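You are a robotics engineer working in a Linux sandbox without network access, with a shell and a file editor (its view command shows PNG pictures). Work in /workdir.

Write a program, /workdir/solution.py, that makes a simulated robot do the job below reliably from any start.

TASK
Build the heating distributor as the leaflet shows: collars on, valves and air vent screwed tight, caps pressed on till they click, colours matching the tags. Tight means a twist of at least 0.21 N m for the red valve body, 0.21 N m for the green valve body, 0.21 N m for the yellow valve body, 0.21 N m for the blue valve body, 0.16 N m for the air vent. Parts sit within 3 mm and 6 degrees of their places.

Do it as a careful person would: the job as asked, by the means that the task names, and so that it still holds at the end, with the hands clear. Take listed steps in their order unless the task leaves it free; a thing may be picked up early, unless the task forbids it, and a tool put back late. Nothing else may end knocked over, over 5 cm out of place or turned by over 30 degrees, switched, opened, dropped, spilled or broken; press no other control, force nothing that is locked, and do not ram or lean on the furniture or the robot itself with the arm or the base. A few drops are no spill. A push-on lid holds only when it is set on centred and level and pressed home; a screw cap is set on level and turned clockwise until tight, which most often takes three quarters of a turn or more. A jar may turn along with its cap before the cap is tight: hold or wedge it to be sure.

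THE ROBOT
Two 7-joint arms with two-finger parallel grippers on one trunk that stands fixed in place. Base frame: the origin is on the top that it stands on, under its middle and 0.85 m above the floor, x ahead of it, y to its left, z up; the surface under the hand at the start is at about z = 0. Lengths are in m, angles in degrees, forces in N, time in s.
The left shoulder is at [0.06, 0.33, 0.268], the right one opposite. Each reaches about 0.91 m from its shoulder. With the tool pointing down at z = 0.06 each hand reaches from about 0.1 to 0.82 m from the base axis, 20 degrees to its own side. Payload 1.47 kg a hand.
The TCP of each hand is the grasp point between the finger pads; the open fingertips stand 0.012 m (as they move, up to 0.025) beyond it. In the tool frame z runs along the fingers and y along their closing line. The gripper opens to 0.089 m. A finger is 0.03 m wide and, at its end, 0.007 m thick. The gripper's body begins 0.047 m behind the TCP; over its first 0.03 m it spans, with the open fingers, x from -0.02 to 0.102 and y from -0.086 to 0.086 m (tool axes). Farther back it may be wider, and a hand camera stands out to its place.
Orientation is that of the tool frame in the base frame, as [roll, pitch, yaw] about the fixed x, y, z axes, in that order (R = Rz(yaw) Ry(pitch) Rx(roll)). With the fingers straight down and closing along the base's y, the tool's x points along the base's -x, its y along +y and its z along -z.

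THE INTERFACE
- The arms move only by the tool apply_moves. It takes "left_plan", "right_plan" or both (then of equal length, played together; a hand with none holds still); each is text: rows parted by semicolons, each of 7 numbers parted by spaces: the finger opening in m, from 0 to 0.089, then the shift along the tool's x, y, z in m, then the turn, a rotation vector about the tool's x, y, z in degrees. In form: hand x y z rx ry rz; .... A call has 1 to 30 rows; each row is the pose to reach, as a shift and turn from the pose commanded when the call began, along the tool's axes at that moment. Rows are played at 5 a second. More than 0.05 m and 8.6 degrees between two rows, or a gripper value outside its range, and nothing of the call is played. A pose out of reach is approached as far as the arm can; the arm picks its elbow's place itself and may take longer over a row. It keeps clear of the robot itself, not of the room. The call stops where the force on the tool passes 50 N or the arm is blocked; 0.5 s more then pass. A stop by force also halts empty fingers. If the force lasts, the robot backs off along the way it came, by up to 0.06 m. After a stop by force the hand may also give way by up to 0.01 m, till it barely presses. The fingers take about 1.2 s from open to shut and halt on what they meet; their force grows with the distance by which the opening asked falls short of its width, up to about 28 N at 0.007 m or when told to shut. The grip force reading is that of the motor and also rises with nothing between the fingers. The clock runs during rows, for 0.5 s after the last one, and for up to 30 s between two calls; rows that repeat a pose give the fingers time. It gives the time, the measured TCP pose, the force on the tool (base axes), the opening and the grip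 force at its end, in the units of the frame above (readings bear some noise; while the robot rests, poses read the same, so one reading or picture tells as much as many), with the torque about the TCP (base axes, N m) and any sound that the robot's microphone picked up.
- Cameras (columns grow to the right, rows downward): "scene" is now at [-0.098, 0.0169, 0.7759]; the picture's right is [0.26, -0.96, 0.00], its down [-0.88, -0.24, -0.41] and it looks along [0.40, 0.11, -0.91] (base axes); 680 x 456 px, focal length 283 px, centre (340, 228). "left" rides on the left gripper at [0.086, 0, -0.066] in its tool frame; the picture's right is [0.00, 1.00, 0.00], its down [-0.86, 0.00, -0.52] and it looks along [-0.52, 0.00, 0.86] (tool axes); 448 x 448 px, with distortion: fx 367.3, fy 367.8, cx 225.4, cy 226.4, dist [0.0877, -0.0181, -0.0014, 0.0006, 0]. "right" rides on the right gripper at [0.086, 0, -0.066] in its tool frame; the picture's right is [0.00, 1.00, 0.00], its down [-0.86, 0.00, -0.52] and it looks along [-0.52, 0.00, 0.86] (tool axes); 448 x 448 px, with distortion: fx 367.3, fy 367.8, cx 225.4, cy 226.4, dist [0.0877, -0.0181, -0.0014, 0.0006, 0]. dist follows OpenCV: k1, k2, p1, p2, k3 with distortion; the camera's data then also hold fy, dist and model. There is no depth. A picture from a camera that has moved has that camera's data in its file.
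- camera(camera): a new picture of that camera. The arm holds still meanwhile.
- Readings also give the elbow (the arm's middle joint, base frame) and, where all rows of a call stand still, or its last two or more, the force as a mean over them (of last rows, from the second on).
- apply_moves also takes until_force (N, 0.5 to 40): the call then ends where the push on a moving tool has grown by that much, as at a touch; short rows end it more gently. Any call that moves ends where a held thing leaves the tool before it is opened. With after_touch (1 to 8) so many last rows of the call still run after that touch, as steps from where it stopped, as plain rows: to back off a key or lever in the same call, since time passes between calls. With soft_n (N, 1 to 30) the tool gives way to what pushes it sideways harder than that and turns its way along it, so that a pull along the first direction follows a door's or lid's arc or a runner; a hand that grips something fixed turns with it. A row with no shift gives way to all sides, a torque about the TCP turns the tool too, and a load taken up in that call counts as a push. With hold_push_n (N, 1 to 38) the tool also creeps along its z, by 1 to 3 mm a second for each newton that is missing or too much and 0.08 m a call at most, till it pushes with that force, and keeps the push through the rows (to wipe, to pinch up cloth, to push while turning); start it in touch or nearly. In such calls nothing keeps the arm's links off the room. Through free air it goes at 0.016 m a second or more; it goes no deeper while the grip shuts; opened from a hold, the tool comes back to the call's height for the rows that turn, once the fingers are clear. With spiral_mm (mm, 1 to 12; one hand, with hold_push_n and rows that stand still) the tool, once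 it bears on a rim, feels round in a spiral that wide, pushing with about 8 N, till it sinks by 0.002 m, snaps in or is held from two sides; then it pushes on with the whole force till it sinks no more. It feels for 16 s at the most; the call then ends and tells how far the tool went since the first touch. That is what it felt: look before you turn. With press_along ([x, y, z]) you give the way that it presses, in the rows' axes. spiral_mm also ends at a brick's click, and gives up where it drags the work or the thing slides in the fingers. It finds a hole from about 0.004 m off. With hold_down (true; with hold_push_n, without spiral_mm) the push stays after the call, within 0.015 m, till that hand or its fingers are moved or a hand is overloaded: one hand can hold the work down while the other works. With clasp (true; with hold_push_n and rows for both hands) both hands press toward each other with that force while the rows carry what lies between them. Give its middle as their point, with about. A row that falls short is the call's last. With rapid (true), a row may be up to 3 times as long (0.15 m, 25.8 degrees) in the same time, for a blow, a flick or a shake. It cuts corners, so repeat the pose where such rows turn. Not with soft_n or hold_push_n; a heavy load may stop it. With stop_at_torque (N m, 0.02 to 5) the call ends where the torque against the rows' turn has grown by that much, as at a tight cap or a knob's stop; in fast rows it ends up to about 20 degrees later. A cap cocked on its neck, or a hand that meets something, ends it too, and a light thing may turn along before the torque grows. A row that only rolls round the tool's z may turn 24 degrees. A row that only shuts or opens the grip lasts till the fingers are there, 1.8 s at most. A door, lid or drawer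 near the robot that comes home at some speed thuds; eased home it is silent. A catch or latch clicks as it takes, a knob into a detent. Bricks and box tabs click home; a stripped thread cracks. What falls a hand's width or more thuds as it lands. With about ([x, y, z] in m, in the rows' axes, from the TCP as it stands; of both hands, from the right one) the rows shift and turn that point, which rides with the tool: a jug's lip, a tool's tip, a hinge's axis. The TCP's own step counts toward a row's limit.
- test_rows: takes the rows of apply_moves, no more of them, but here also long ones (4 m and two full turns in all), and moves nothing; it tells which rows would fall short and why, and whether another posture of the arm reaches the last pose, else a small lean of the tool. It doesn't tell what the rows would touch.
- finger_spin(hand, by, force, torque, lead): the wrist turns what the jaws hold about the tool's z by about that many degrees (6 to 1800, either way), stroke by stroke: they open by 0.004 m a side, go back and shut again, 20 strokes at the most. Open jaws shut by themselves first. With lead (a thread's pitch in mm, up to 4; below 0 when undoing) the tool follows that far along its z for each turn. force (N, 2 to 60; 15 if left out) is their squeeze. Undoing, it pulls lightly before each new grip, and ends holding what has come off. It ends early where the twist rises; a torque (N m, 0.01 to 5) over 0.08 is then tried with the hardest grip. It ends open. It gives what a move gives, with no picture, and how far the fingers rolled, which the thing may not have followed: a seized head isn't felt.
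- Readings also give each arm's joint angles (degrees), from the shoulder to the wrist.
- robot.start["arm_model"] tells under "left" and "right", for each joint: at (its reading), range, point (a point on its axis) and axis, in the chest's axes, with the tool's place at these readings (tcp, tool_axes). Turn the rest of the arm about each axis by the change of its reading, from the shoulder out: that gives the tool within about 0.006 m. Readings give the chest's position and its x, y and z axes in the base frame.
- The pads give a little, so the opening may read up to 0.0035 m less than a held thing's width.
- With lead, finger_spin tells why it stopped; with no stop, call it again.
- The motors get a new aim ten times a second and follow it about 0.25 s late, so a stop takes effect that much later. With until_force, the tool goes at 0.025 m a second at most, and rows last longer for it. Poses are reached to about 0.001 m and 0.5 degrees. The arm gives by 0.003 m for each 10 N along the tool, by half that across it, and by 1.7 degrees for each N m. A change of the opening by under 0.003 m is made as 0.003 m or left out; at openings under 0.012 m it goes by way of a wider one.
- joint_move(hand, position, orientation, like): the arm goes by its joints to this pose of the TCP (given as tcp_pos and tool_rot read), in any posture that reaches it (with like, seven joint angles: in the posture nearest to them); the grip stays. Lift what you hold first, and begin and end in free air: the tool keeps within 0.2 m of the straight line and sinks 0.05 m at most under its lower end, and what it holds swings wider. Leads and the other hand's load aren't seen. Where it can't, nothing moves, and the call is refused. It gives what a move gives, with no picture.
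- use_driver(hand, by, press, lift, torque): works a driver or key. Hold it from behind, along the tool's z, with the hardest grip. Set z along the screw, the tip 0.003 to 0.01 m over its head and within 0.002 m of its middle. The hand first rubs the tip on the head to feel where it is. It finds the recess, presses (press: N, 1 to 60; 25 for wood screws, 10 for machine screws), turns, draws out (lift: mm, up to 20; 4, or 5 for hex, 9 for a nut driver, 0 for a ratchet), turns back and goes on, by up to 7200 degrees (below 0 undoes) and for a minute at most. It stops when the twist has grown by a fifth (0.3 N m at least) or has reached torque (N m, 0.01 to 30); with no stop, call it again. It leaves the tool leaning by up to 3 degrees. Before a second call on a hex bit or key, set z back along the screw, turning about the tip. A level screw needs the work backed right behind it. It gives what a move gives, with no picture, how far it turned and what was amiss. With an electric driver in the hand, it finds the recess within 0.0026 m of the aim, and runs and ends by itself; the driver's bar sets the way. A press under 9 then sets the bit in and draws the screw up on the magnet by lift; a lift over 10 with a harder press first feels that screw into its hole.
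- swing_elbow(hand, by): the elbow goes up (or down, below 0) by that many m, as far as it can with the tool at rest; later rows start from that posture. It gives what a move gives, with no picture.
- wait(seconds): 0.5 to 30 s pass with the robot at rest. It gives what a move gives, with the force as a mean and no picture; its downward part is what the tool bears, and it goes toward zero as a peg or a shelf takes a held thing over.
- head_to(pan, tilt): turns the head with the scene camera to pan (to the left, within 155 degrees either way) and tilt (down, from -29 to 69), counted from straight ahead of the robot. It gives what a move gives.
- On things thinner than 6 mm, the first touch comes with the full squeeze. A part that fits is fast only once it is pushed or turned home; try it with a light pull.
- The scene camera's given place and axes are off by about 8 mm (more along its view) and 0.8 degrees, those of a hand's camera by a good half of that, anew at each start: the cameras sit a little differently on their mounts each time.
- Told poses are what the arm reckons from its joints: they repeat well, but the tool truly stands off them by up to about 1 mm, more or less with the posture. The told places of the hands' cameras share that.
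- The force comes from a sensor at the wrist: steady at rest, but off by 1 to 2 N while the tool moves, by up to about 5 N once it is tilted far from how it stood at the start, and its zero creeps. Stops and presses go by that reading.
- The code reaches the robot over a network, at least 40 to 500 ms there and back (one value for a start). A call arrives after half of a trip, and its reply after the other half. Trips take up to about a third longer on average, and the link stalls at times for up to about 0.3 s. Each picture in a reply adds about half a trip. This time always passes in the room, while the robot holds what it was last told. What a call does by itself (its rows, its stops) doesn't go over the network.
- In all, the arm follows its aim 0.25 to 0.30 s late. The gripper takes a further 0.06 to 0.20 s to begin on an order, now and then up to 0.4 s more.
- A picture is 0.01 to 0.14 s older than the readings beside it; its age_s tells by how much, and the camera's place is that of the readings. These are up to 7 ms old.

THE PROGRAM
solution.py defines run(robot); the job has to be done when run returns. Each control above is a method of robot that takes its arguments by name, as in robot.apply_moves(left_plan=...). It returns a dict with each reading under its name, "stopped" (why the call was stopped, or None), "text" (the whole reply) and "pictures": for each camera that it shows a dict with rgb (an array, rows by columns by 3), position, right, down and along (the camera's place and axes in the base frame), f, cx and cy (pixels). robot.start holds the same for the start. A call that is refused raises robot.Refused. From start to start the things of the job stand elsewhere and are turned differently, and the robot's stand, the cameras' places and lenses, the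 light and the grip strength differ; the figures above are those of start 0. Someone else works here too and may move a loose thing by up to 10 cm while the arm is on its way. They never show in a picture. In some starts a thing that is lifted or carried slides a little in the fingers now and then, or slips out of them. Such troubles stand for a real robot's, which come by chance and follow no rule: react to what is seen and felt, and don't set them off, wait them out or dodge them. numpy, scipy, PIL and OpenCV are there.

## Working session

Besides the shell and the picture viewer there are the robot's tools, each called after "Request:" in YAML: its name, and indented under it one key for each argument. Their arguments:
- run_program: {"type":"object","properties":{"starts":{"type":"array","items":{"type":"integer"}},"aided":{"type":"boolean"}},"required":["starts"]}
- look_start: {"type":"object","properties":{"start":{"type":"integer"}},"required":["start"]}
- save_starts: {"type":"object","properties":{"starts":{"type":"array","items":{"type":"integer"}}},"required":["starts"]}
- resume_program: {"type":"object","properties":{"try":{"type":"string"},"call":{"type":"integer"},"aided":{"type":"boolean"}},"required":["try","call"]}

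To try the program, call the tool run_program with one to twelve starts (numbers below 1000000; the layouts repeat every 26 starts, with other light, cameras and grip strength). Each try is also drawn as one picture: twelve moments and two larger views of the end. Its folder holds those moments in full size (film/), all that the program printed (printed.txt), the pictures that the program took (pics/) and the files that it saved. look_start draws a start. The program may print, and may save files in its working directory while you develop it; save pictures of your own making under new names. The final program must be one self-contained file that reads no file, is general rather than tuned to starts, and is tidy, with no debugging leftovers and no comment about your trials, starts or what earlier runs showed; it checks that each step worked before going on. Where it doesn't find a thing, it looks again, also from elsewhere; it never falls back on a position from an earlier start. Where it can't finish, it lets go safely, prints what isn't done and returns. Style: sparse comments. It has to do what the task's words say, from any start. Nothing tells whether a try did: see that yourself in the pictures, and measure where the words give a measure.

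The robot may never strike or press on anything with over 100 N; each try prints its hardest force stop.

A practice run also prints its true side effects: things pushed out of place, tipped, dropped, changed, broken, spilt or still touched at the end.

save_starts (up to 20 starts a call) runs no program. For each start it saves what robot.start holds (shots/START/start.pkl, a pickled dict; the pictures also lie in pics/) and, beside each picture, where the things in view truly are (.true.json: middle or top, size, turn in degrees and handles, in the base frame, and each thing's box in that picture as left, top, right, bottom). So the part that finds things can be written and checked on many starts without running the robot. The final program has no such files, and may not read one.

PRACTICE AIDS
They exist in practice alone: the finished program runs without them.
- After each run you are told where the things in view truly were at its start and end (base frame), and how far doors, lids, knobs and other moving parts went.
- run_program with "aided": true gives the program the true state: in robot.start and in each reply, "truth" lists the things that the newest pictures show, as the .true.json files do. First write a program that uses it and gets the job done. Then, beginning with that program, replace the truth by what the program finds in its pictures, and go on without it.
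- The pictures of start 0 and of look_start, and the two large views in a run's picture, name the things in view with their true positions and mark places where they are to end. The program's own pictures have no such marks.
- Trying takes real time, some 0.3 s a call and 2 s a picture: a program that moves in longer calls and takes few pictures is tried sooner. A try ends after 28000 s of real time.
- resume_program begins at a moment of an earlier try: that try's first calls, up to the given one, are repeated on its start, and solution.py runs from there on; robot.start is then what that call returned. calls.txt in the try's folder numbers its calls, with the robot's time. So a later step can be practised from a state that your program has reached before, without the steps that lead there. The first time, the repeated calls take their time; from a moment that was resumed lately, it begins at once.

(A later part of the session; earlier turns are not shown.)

View /tmp/m.png

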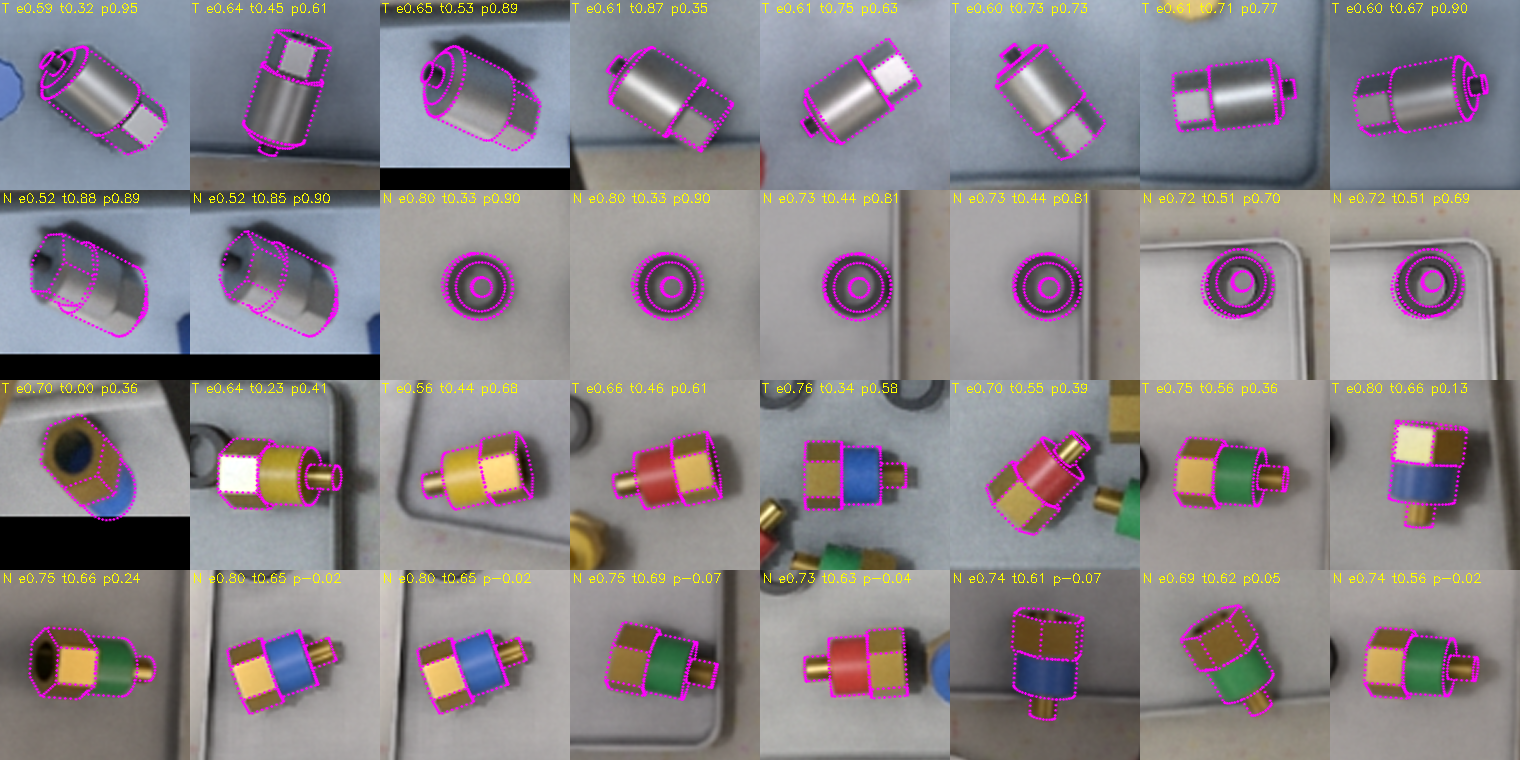

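```bash
cd /workdir && ls -la . src dev runs && cat src/a_geom.py src/b_arm.py
```

```text
.:
total 56
drwxr-xr-x  8 agent agent  4096 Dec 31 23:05 .
drwxr-xr-x 22 root  root   4096 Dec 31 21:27 ..
drwxr-xr-x  2 agent agent  4096 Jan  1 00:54 dev
drwxr-xr-x  2 agent agent  4096 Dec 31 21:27 pics
drwxr-xr-x 22 agent agent  4096 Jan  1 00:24 runs
drwxr-xr-x 28 agent agent  4096 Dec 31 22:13 shots
-rw-r--r--  1 agent agent 17455 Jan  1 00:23 solution.py
drwxr-xr-x  2 agent agent  4096 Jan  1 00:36 src
drwxr-xr-x  3 agent agent  4096 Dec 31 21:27 start0
-rw-r--r--  1 agent agent   646 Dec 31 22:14 tab.py

dev:
total 112
drwxr-xr-x 2 agent agent  4096 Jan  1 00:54 .
drwxr-xr-x 8 agent agent  4096 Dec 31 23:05 ..
-rw-r--r-- 1 agent agent  4559 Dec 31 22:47 base.py
-rw-r--r-- 1 agent agent  3026 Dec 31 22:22 calib.py
-rw-r--r-- 1 agent agent   871 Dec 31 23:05 chk_balls.py
-rw-r--r-- 1 agent agent  1848 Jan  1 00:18 collect.py
-rw-r--r-- 1 agent agent   209 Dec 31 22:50 dump.py
-rw-r--r-- 1 agent agent 27468 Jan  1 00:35 gt.pkl
-rw-r--r-- 1 agent agent  3277 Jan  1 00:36 lib.py
-rw-r--r-- 1 agent agent   491 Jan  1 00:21 logged.py
-rw-r--r-- 1 agent agent   589 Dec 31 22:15 mont.py
-rw-r--r-- 1 agent agent   928 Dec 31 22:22 ortho.py
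-rw-r--r-- 1 agent agent   384 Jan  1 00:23 room.py
-rw-r--r-- 1 agent agent   717 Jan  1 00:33 t_bar.py
-rw-r--r-- 1 agent agent  2208 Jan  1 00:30 t_dims.py
-rw-r--r-- 1 agent agent   746 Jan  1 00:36 t_find1.py
-rw-r--r-- 1 agent agent  1942 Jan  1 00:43 t_find2.py
-rw-r--r-- 1 agent agent  1039 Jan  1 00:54 t_find3.py
-rw-r--r-- 1 agent agent   896 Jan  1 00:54 t_find4.py
-rw-r--r-- 1 agent agent  1485 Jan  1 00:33 t_parts.py
-rw-r--r-- 1 agent agent  2717 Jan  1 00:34 t_truth.py

runs:
total 88
drwxr-xr-x 22 agent agent 4096 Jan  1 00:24 .
drwxr-xr-x  8 agent agent 4096 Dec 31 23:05 ..
drwxr-xr-x  3 agent agent 4096 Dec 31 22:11 002_start1
drwxr-xr-x  4 agent agent 4096 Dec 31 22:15 004_start1
drwxr-xr-x  4 agent agent 4096 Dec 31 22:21 005_start1
drwxr-xr-x  4 agent agent 4096 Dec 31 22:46 006_start1
drwxr-xr-x  4 agent agent 4096 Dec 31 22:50 007_start1
drwxr-xr-x  4 agent agent 4096 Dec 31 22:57 008_start1
drwxr-xr-x  4 agent agent 4096 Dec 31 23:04 009_start1
drwxr-xr-x  4 agent agent 4096 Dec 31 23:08 010_start0
drwxr-xr-x  4 agent agent 4096 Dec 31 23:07 010_start13
drwxr-xr-x  4 agent agent 4096 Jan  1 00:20 011_start11
drwxr-xr-x  4 agent agent 4096 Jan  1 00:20 011_start16
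drwxr-xr-x  4 agent agent 4096 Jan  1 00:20 011_start2
drwxr-xr-x  4 agent agent 4096 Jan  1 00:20 011_start20
drwxr-xr-x  4 agent agent 4096 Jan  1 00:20 011_start3
drwxr-xr-x  4 agent agent 4096 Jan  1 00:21 011_start5
drwxr-xr-x  4 agent agent 4096 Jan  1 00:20 011_start7
drwxr-xr-x  4 agent agent 4096 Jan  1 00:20 011_start9
drwxr-xr-x  4 agent agent 4096 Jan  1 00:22 012_start2
drwxr-xr-x  4 agent agent 4096 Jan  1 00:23 013_start2
drwxr-xr-x  4 agent agent 4096 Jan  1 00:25 014_start13

src:
total 60
drwxr-xr-x 2 agent agent  4096 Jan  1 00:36 .
drwxr-xr-x 8 agent agent  4096 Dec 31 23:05 ..
-rw-r--r-- 1 agent agent  3310 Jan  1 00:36 a_geom.py
-rw-r--r-- 1 agent agent  5960 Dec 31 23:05 b_arm.py
-rw-r--r-- 1 agent agent  7883 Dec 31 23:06 c_move.py
-rw-r--r-- 1 agent agent  6057 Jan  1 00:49 d_shape.py
-rw-r--r-- 1 agent agent  8748 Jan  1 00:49 e_see.py
-rw-r--r-- 1 agent agent 10651 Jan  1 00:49 f_find.py
"""Builds the heating distributor: collars, valve bodies, air vent, caps."""
from collections import namedtuple
from functools import cached_property
from itertools import permutations, product

import cv2
import numpy as np
from scipy.spatial.transform import Rotation

# ---------------------------------------------------------------- geometry

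X, Y, Z = np.eye(3)
DOWN = np.diag([-1.0, 1.0, -1.0])


def vec(*values):
    return np.array(values, float)


def unit(v):
    return v / (np.linalg.norm(v, axis=-1, keepdims=True) + 1e-12)


def turn(axis, degrees):
    return Rotation.from_rotvec(np.multiply(axis, degrees), degrees=True).as_matrix()


def rotvec(R):
    return Rotation.from_matrix(R).as_rotvec(degrees=True)


def bearing(v):
    return np.degrees(np.arctan2(v[1], v[0]))


def wrap(angle, period=360):
    return (angle + period / 2) % period - period / 2


def angle_between(a, b):
    return np.degrees(np.arccos(np.clip(unit(a) @ unit(b), -1, 1)))


def flat_distance(a, b):
    return np.hypot(a[0] - b[0], a[1] - b[1])


class Pose:
    def __init__(self, p=(0, 0, 0), R=np.eye(3)):
        self.p, self.R = np.array(p, float), np.array(R, float)

    def __matmul__(self, other):
        return Pose(self.p + self.R @ other.p, self.R @ other.R)

    def __call__(self, points):
        return np.asarray(points) @ self.R.T + self.p

    def __add__(self, shift):
        return Pose(self.p + shift, self.R)

    @property
    def inverse(self):
        return Pose(-self.p @ self.R, self.R.T)

    @property
    def axis(self):
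        return self.R[:, 2]


def tool_axes(heading, tilt=0.0, lean=0.0):
    """Fingers down, the camera looking towards heading; a positive tilt raises the camera."""
    return turn(Z, heading) @ turn(Y, tilt) @ turn(X, lean) @ DOWN


# A box or, if round, a cylinder about its z.
Solid = namedtuple("Solid", "pose half round")


def box(low, high, frame=Pose()):
    low, high = vec(*low), vec(*high)
    return Solid(frame @ Pose((low + high) / 2), (high - low) / 2, False)


def cylinder(radius, z0, z1, frame):
    return Solid(frame @ Pose((0, 0, (z0 + z1) / 2)), vec(radius, radius, (z1 - z0) / 2), True)


def clearance(balls, solids):
    """Least gap between the solids and each set of balls (sets, balls, x y z radius)."""
    gap = np.full(len(balls), 0.05)
    if not solids:
        return gap
    which = np.repeat(np.arange(len(balls)), balls.shape[1])
    balls = balls.reshape(-1, 4)
    for solid in solids:
        reach = np.abs(solid.pose.R) @ solid.half + 0.03
        near = (np.abs(balls[:, :3] - solid.pose.p) < reach + balls[:, 3:]).all(1)
        if not near.any():
            continue
        d = np.abs((balls[near, :3] - solid.pose.p) @ solid.pose.R)
        if solid.round:
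            d = np.c_[np.hypot(d[:, 0], d[:, 1]) - solid.half[0], d[:, 2] - solid.half[2]]
        else:
            d = d - solid.half
        distance = np.linalg.norm(np.maximum(d, 0), axis=1) + np.minimum(d.max(1), 0)
        np.minimum.at(gap, which[near], distance - balls[near, 3])
    return gap


def ball_gap(a, b):
    d = np.linalg.norm(a[:, :, None, :3] - b[:, None, :, :3], axis=-1)
    return (d - a[:, :, None, 3] - b[:, None, :, 3]).min((1, 2))


def moved_balls(pose, balls):
    return np.c_[pose(balls[:, :3]), balls[:, 3]]


# ---------------------------------------------------------------- the robot

OPEN = 0.089
CAMERA_AT = vec(0.086, 0, -0.066)
CAMERA_ALONG = vec(-0.5174, 0, 0.8557)
CAMERA_DIP = 58.85


class Trouble(Exception):
    """A step did not work out; the caller looks again and tries anew."""


def fingertip(opening):
    """How far the fingertips stand beyond the TCP."""
    return np.interp(opening, [0, 0.03, 0.045, 0.06, OPEN], [0.025, 0.025, 0.0238, 0.0215, 0.0125])


def finger_balls(opening):
    tip, inner = fingertip(opening), opening / 2
    balls = []
    for side in (-1, 1):
        for x in (-0.0135, -0.0068, 0, 0.0068, 0.0135):
            for out, back in ((0.0015, 0.0015), (0.0055, 0.0015), (0.0035, 0.008), (0.0105, 0.0145)):
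                balls.append((x, side * (inner + out), tip - back, 0.002 if back != 0.008 else 0.004))
        for x in (-0.009, 0, 0.009):
            balls += [(x, side * (inner + 0.006), tip - back, 0.0075) for back in (0.02, 0.03, 0.04)]
        knuckle = vec(0, side * (inner + 0.011), tip - 0.046)
        elbow = vec(0, side * (0.046 + 0.37 * opening), -0.046 - 0.22 * opening)
        balls += [(*(knuckle + k * (elbow - knuckle)), 0.013) for k in (0, 0.33, 0.66, 1)]
    return np.array(balls)


BODY_BALLS = np.array(
    [(0, y, -0.068, 0.027) for y in (-0.03, -0.01, 0.01, 0.03)]
    + [(0, y, z, r) for y in (-0.018, 0.018) for z, r in ((-0.095, 0.038), (-0.125, 0.042))]
    + [(0, 0, z, 0.047) for z in (-0.155, -0.185)]
    + [(x, y, z, 0.012) for x, z in ((0.094, -0.066), (0.102, -0.080), (0.078, -0.075), (0.087, -0.089))
       for y in (-0.011, 0.011)]
    + [(0.07, 0, -0.098, 0.012), (0.05, 0, -0.112, 0.012)]
    + [(-0.051, y, z, 0.014) for y in (-0.011, 0.011) for z in (-0.087, -0.107)])


def hand_balls(opening):
    return np.vstack([finger_balls(opening), BODY_BALLS])


def look_pose(target, distance, heading, dip):
    R = tool_axes(heading, dip - CAMERA_DIP)
    return Pose(target - R @ (distance * CAMERA_ALONG + CAMERA_AT), R)


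class Chain:
    """Kinematics and outline of one arm, for many postures at once."""

    def __init__(self, model, chest):
        self.q0, self.limits = np.array(model["at"]), np.array(model["range"])
        self.points, self.axes = np.array(model["point"]) + chest, unit(np.array(model["axis"]))
        self.tool = Pose(model["tcp"] + chest, Rotation.from_matrix(np.array(model["tool_axes"]).T).as_matrix())
        self.cross = np.cross(self.axes[:, None], -np.eye(3)[None])
        shoulder, _, upper, elbow, wrist, _, flange = self.points
        a = self.axes
        fore = wrist + a[4] * ((elbow - wrist) @ a[4])
        hand = flange + a[6] * ((wrist - flange) @ a[6])

        def along(p, q, radius, steps, side=np.zeros(3)):
            return [(*(p + k * (q - p) + out * side), radius) for k, out in steps]

        # The joint housings stand out to one side, the opposite one on the left arm.
        side = -np.sign(shoulder[1]) * a
        self.links = [np.array(link) for link in (
            along(shoulder * vec(1, 1, 0), shoulder, 0.058, [(k, 0) for k in (0.1, 0.28, 0.46, 0.64, 0.82, 1)]),
            along(shoulder, upper, 0.056, [(0, 0.04), (0, 0.095), (0.2, 0.08), (0.4, 0.04), (0.55, 0), (0.75, 0)], side[1]),
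            along(upper, elbow, 0.054, [(0.3, 0), (1, 0), (1, 0.02)], -side[3]),
            along(elbow, fore, 0.05, [(0, 0.07), (0.6, 0.07)], -side[3])
            + along(fore, wrist, 0.052, [(0.1, 0.045), (0.22, 0.01), (0.36, 0), (0.5, 0)], -side[3]),
            along(fore, wrist, 0.046, [(0.62, 0), (0.74, 0.025), (0.87, 0.055), (1, 0.06)], side[5]),
            along(wrist, hand, 0.05, [(0, 0), (0.5, 0), (1, 0)]) + along(hand, flange, 0.047, [(0.45, 0)]))]
        self.shoulder = shoulder

    def frames(self, q):
        R, t = np.broadcast_to(np.eye(3), (len(q), 3, 3)), np.zeros((len(q), 3))
        frames = []
        for point, K, a in zip(self.points, self.cross, np.radians(q - self.q0).T[:, :, None, None]):
            joint = R @ point + t
            R = R @ (np.eye(3) + np.sin(a) * K + (1 - np.cos(a)) * (K @ K))
            t = joint - R @ point
            frames.append((R, t, joint))
        return frames

    def tool_at(self, frames):
        R, t, _ = frames[-1]
        return R @ self.tool.p + t, R @ self.tool.R

    def pose(self, q):
        p, R = self.tool_at(self.frames(q[None]))
        return Pose(p[0], R[0])

    def solve(self, pose, seeds, rounds=40):
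        """Postures near the seeds, and which of them reach the pose."""
        q = np.array(seeds, float)
        for _ in range(rounds):
            frames = self.frames(q)
            p, R = self.tool_at(frames)
            error = np.c_[pose.p - p, 0.3 * Rotation.from_matrix(pose.R @ R.transpose(0, 2, 1)).as_rotvec()]
            there = np.linalg.norm(error, axis=1) < 5e-4
            if there.all():
                break
            axes = np.stack([f[0] @ a for f, a in zip(frames, self.axes)], 1)
            arms = p[:, None] - np.stack([f[2] for f in frames], 1)
            J = np.concatenate([np.cross(axes, arms), 0.3 * axes], 2)
            step = np.degrees(J @ np.linalg.solve(J.transpose(0, 2, 1) @ J + 2e-4 * np.eye(6), error[:, :, None]))[..., 0]
            q = q + step * np.minimum(1, 25 / (np.abs(step).max(1, keepdims=True) + 1e-9))
            q[:, 6] = wrap(q[:, 6])
            q[:, :6] = np.clip(q[:, :6], self.limits[:6, 0] + 4, self.limits[:6, 1] - 4)
        return q, there & (np.abs(q[:, 6]) < self.limits[6, 1] - 4)

    def balls(self, q, tool_balls):
        """The balls of each link and, last, those of the hand."""
        frames = self.frames(q)
        placed = []
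        for (R, t, _), link in zip(frames, self.links + [moved_balls(self.tool, tool_balls)]):
            centres = link[:, :3] @ R.transpose(0, 2, 1) + t[:, None]
            placed.append(np.concatenate([centres, np.broadcast_to(link[:, 3:], (len(q), len(link), 1))], 2))
        return placed
```

```bash
cd /workdir && cat src/c_move.py src/d_shape.py
```

```text
class Arm:
    """One arm: its readings, its clearances and its moves."""

    ARM_MARGIN = 0.012
    WEIGHTS = vec(1, 1, 1, 0.8, 0.6, 0.6, 0.25)

    def __init__(self, link, side):
        self.link, self.side = link, side
        self.chain = Chain(link.robot.start["arm_model"][side], np.array(link.reading["chest position"]))
        self.opening = OPEN
        self.load = np.zeros((0, 4))
        self.other = None
        self.random = np.random.default_rng(0)

    def read(self, name):
        return np.array(self.link.reading[f"{self.side}_{name}"], float)

    @property
    def pose(self):
        return Pose(self.read("tcp_pos"), Rotation.from_euler("xyz", self.read("tool_rot"), degrees=True).as_matrix())

    @property
    def q(self):
        q, there = self.chain.solve(self.pose, [self.read("joint angles")], 4)
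        return q[0] if there[0] else self.read("joint angles")

    def gaps(self, q, solids, opening=None, hand=True):
        """Room to spare in each posture: to the solids, the other arm and the arm itself."""
        tool = np.vstack([hand_balls(self.opening if opening is None else opening), self.load])
        links = self.chain.balls(q, np.vstack([BODY_BALLS, tool[::4]]))
        arm, coarse = np.concatenate(links[1:6], 1), links[6]
        other = np.concatenate(self.other.chain.balls(self.other.read("joint angles")[None], BODY_BALLS), 1)
        gaps = [clearance(arm, solids) - self.ARM_MARGIN,
                ball_gap(np.concatenate(links[4:], 1), np.concatenate(links[:2], 1)) - 0.008,
                ball_gap(np.concatenate([arm, coarse], 1), other) - 0.03]
        if hand:
            gaps.append(clearance(self.chain.balls(q, tool)[6], solids))
        return np.min(gaps, 0)

    def awkwardness(self, q):
        slack = np.minimum(q - self.chain.limits[:, 0], self.chain.limits[:, 1] - q)
        return (2 * np.maximum(18 - slack, 0).sum(1) + 2 * np.maximum(20 - q[:, 5], 0)
                + np.maximum(np.abs(q[:, [1, 2, 4]]) - (70, 70, 80), 0).sum(1))

    def postures(self, path, solids, opening=None, near=None, roll=(0, 0)):
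        """Clear postures that run through a short path of poses, as (cost, postures), cheapest first."""
        near = self.q if near is None else near
        facing = bearing(path[0].p - self.chain.shoulder) * self.chain.axes[0, 2]
        swivel = self.random.uniform(-75, 75, 20)
        seeds = vec(facing, -35, 0, 120, 0, 85, 0) + np.outer(swivel, (1, 0, -0.8, 0, -0.5, 0, 0))
        seeds += self.random.normal(size=seeds.shape) * (10, 20, 10, 10, 15, 10, 80)
        track = [np.vstack([near, seeds])]
        for pose in path:
            q, there = self.chain.solve(pose, track[-1])
            if len(track) > 1:
                there &= np.abs(q - track[-1]).max(1) < 70
            there &= (q[:, 6] + roll[0] > self.chain.limits[6, 0] + 4) & (q[:, 6] + roll[1] < self.chain.limits[6, 1] - 4)
            track = [t[there] for t in track + [q]]
            if not there.any():
                return []
        track = track[1:]
        gap = np.min([self.gaps(q, solids, opening, hand=False) for q in track], 0)
        cost = (np.linalg.norm((track[0] - near) * self.WEIGHTS, axis=1) * 0.5
                + np.max([self.awkwardness(q) for q in track], 0) + 2500 * np.maximum(0.025 - gap, 0))
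        return [(cost[i], np.array([q[i] for q in track])) for i in np.argsort(cost) if gap[i] > 0]

    def passable(self, a, b, solids):
        q = np.linspace(a, b, int(np.abs((b - a) * self.WEIGHTS).max() / 2.5) + 3)
        gap = self.gaps(q, solids)
        return gap.min() > min(0.012, gap[0] - 0.002, gap[-1] - 0.002)

    def raised(self, q, rise):
        pose = self.chain.pose(q)
        higher, there = self.chain.solve(pose + rise * Z, [q])
        return higher[0] if there[0] else q

    def route(self, goal, solids):
        start = self.q
        if self.passable(start, goal, solids):
            return [goal]
        heights = [self.chain.pose(q).p[2] for q in (start, goal)]
        for level in max(heights) + vec(0, 0.04, 0.1, 0.17, 0.26):
            up, over = (self.raised(q, level - z) for q, z in zip((start, goal), heights))
            if not (self.passable(start, up, solids) and self.passable(over, goal, solids)):
                continue
            if self.passable(up, over, solids):
                return [up, over, goal]
            if level > max(heights) + 0.15:
                for via in (up + over) / 2 + self.random.normal(size=(12, 7)) * 20:
                    via = np.clip(via, self.chain.limits[:, 0] + 10, self.chain.limits[:, 1] - 10)
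                    if self.gaps(via[None], solids)[0] > 0.015 and all(
                            self.passable(a, b, solids) for a, b in ((up, via), (via, over))):
                        return [up, via, over, goal]
        return None

    def travel(self, pose, postures, solids):
        """Goes to the pose in the first of these postures that has a clear way."""
        for _, track in postures[:4]:
            route = self.route(track[0], solids)
            if route is None:
                continue
            here, stops = self.q, []
            for q in route:
                pieces = int(np.ceil((np.abs((q - here) * self.WEIGHTS).max() - 0.5) / 60))
                stops += list(np.linspace(here, q, pieces + 1)[1:])
                here = q
            for i, q in enumerate(stops):
                aim = pose if i == len(stops) - 1 else self.chain.pose(q)
                reply = self.link.call(
                    "joint_move", hand=self.side, position=aim.p.tolist(), like=q.tolist(),
                    orientation=Rotation.from_matrix(aim.R).as_euler("xyz", degrees=True).tolist())
                if reply["stopped"]:
                    raise Trouble(f"the {self.side} arm was stopped on its way")
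            return
        raise Trouble(f"no clear way for the {self.side} arm")

    def go(self, pose, solids):
        self.travel(pose, self.postures([pose], solids), solids)

    def play(self, rows, **options):
        """Rows of opening, shift and turn; tells whether the call ended early."""
        plan = ";".join(" ".join(f"{v:.5f}" for v in row) for row in rows)
        self.opening = rows[-1][0]
        return bool(self.link.call("apply_moves", **{f"{self.side}_plan": plan}, **options)["stopped"])

    def slide(self, pose, step=0.02, opening=None, **options):
        """A straight move of the tool; tells whether it was stopped."""
        offset = self.pose.inverse @ pose
        spin = rotvec(offset.R)
        count = int(np.clip(np.ceil(max(np.linalg.norm(offset.p) / step, np.linalg.norm(spin) / 7)), 1, 30))
        opening = self.opening if opening is None else opening
        return self.play([np.r_[opening, offset.p * k, spin * k] for k in np.arange(1, count + 1) / count], **options)

    def settle(self, pose, tolerance=0.0004):
        for _ in range(3):
            offset = self.pose.inverse @ pose
            if np.linalg.norm(offset.p) < tolerance and np.linalg.norm(rotvec(offset.R)) < 0.5:
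                return
            if self.slide(pose, 0.01):
                raise Trouble(f"the {self.side} hand met something")

    def grip(self, opening):
        self.play([np.r_[opening, np.zeros(6)]])


class Link:
    """Calls the robot and keeps its latest readings and what it heard."""

    def __init__(self, robot):
        self.robot, self.reading, self.heard = robot, robot.start, ""

    def call(self, name, **arguments):
        try:
            reply = getattr(self.robot, name)(**arguments)
        except self.robot.Refused as refusal:
            raise Trouble(f"{name} was refused: {refusal}") from None
        if "left_tcp_pos" in reply:
            self.reading = reply
        self.heard += " ".join(line for line in reply["text"].splitlines() if line.startswith("heard"))
        return reply


# ---------------------------------------------------------------- shapes

COLOURS = ("red", "green", "yellow", "blue")
STUD_X = (-0.095, -0.037, 0.021, 0.079)
VENT_X = 0.131
FEET_X = (-0.0655, 0.1065)
TUBE_Z, BOSS_Z, STUD_Z, VENT_STUD_Z = 0.042, 0.066, 0.088, 0.08


class Prism:
    """A convex piece between two rings of corners, with points along its edges."""

    def __init__(self, paint, lower, upper, smooth=False):
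        self.paint, self.corners = paint, np.vstack([lower, upper])
        after = lambda ring: np.roll(ring, -1, 0)
        sides = unit(np.cross(after(lower) - lower, upper - lower))
        top = unit(np.cross(lower[1] - lower[0], lower[2] - lower[1]))
        self.normals = np.vstack([sides, top, -top])
        self.levels = (self.normals * np.vstack([lower, upper[0], lower[0]])).sum(1)
        lid = np.tile(top, (len(lower), 1))
        a, b = np.vstack([lower, upper, lower]), np.vstack([after(lower), after(upper), upper])
        faces = np.stack([np.vstack([sides] * 3), np.vstack([-lid, lid, np.roll(sides, 1, 0)])], 1)
        length = np.linalg.norm(b - a, axis=1)
        counts = np.ceil(length / max(0.0025, length.max() / 60)).astype(int)
        edge = np.repeat(np.arange(len(a)), counts)
        share = np.concatenate([(np.arange(n) + 0.5) / n for n in counts])
        self.points = a[edge] + share[:, None] * (b - a)[edge]
        self.steps, self.faces = ((b - a) / counts[:, None])[edge], faces[edge]
        self.soft = smooth & (edge >= 2 * len(lower))

    def hides(self, points, eye):
        room = self.levels - 0.0003 - points @ self.normals.T
        rate = (eye - points) @ self.normals.T
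        t = room / np.where(np.abs(rate) < 1e-9, 1e-9, rate)
        return np.where(rate <= -1e-9, t, 0).max(1).clip(0) < np.where(rate > -1e-9, t, 1).min(1)


def rod(paint, width, z0, z1, frame=Pose(), sides=0, top=None):
    """Round, or with flat sides this far apart, one of them facing x."""
    count = sides or 24
    angles = (np.arange(count) + 0.5) * 2 * np.pi / count
    scale = 0.5 / np.cos(np.pi / count) ** (1 if sides else 0.67)
    rings = [frame(np.c_[w * scale * np.cos(angles), w * scale * np.sin(angles), np.full(count, z)])
             for w, z in ((width, z0), (top or width, z1))]
    return Prism(paint, *rings, smooth=not sides)


def slab(paint, low, high, frame=Pose()):
    ring = [(low[0], low[1]), (high[0], low[1]), (high[0], high[1]), (low[0], high[1])]
    return Prism(paint, *(frame([(*xy, z) for xy in ring]) for z in (low[2], high[2])))


class Shape:
    """The prisms whose edges show and, where they differ, those that hide what lies behind."""

    def __init__(self, prisms, solid=None):
        self.prisms, self.solid = prisms, solid or prisms
        self.points, self.steps, self.faces, self.soft = (
            np.concatenate([getattr(p, name) for p in prisms]) for name in ("points", "steps", "faces", "soft"))

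    def outline(self, eye):
        """Points on the edges that show from the eye, and the stretch of edge each stands for."""
        front = np.einsum("nij,nj->ni", self.faces, eye - self.points) > 0
        shown = np.flatnonzero(front.any(1) & ~(self.soft & front.all(1)))
        for prism in self.solid:
            shown = shown[~prism.hides(self.points[shown], eye)]
        return self.points[shown], self.steps[shown]


def ring(paint, width, bore, height):
    inner = rod(paint, bore, 0, height)
    inner.faces = inner.faces * (-1, -1, 1)
    pieces = []
    for angle in range(0, 360, 30):
        foot = np.array([turn(Z, angle + a)[:, 0] * w / 2 for a, w in ((-17, width), (17, width), (17, bore), (-17, bore))])
        pieces.append(Prism(paint, 1.02 * foot, 1.02 * foot + height * Z))
    return Shape([rod(paint, width, 0, height), inner], pieces)


def tag_pose(x):
    return Pose((x, -0.0235, 0.0408), turn(X, 62))


def bar_prisms(tags):
    along = Pose((0, 0, TUBE_Z), turn(Y, 90))
    prisms = [rod("brass", 0.0352, -0.122, 0.146, along), rod("brass", 0.039, -0.14, -0.122, along, 6),
              rod("brass", 0.0275, -0.155, -0.14, along), rod("brass", 0.037, 0.146, 0.155, along, 6)]
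    for x, tag in zip(STUD_X, tags):
        up, out = Pose((x, 0, 0)), Pose((x, 0, TUBE_Z), turn(X, -90))
        prisms += [rod("brass", 0.031, TUBE_Z, BOSS_Z, up), rod("brass", 0.0182, BOSS_Z, STUD_Z, up, top=0.0166),
                   rod("brass", 0.0196, 0.012, 0.03, out, 6), rod("brass", 0.0134, 0.03, 0.0483, out),
                   slab(tag, (-0.0188, -0.012, -0.001), (0.0188, 0.012, 0), tag_pose(x))]
    up = Pose((VENT_X, 0, 0))
    prisms += [rod("brass", 0.022, TUBE_Z, 0.0653, up), rod("brass", 0.0105, 0.0653, VENT_STUD_Z, up)]
    for x in FEET_X:
        prisms += [rod("steel", 0.0385, x - 0.007, x + 0.007, along),
                   slab("steel", (x - 0.0105, -0.0645, 0), (x + 0.0105, 0.0645, 0.003))]
    return prisms


class Kind:
    """A sort of part. Its frame lies in the middle of its foot, with z along its axis."""

    def __init__(self, sort, colour, pieces, shape=None):
        self.sort, self.colour, self.pieces = sort, colour, pieces
        self.name = f"{colour} {sort}" if colour else sort
        self.height, self.width = max(piece[3] for piece in pieces), max(piece[1] for piece in pieces)
        self.shape = shape or Shape(self.prisms(Pose()))
        self.tip = Shape(self.shape.prisms[-1:], self.shape.solid)

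    def prisms(self, frame):
        return [rod(paint, width, z0, z1, frame, *more) for paint, width, z0, z1, *more in self.pieces]


COLLAR = Kind("collar", None, [("black", 0.031, 0, 0.01)], ring("black", 0.031, 0.0195, 0.01))
VENT = Kind("air vent", None, [("steel", 0.024, 0, 0.017, 6), ("steel", 0.03, 0.017, 0.046),
                               ("steel", 0.03, 0.046, 0.0495, 0, 0.022), ("black", 0.0085, 0.0495, 0.056)])
VALVES = {c: Kind("valve", c, [("brass", 0.028, 0, 0.017, 6), (c, 0.027, 0.017, 0.035), ("brass", 0.0112, 0.035, 0.047)])
          for c in COLOURS}
CAPS = {c: Kind("cap", c, [(c, 0.0297, 0, 0.025, 0, 0.0277)]) for c in COLOURS}
```

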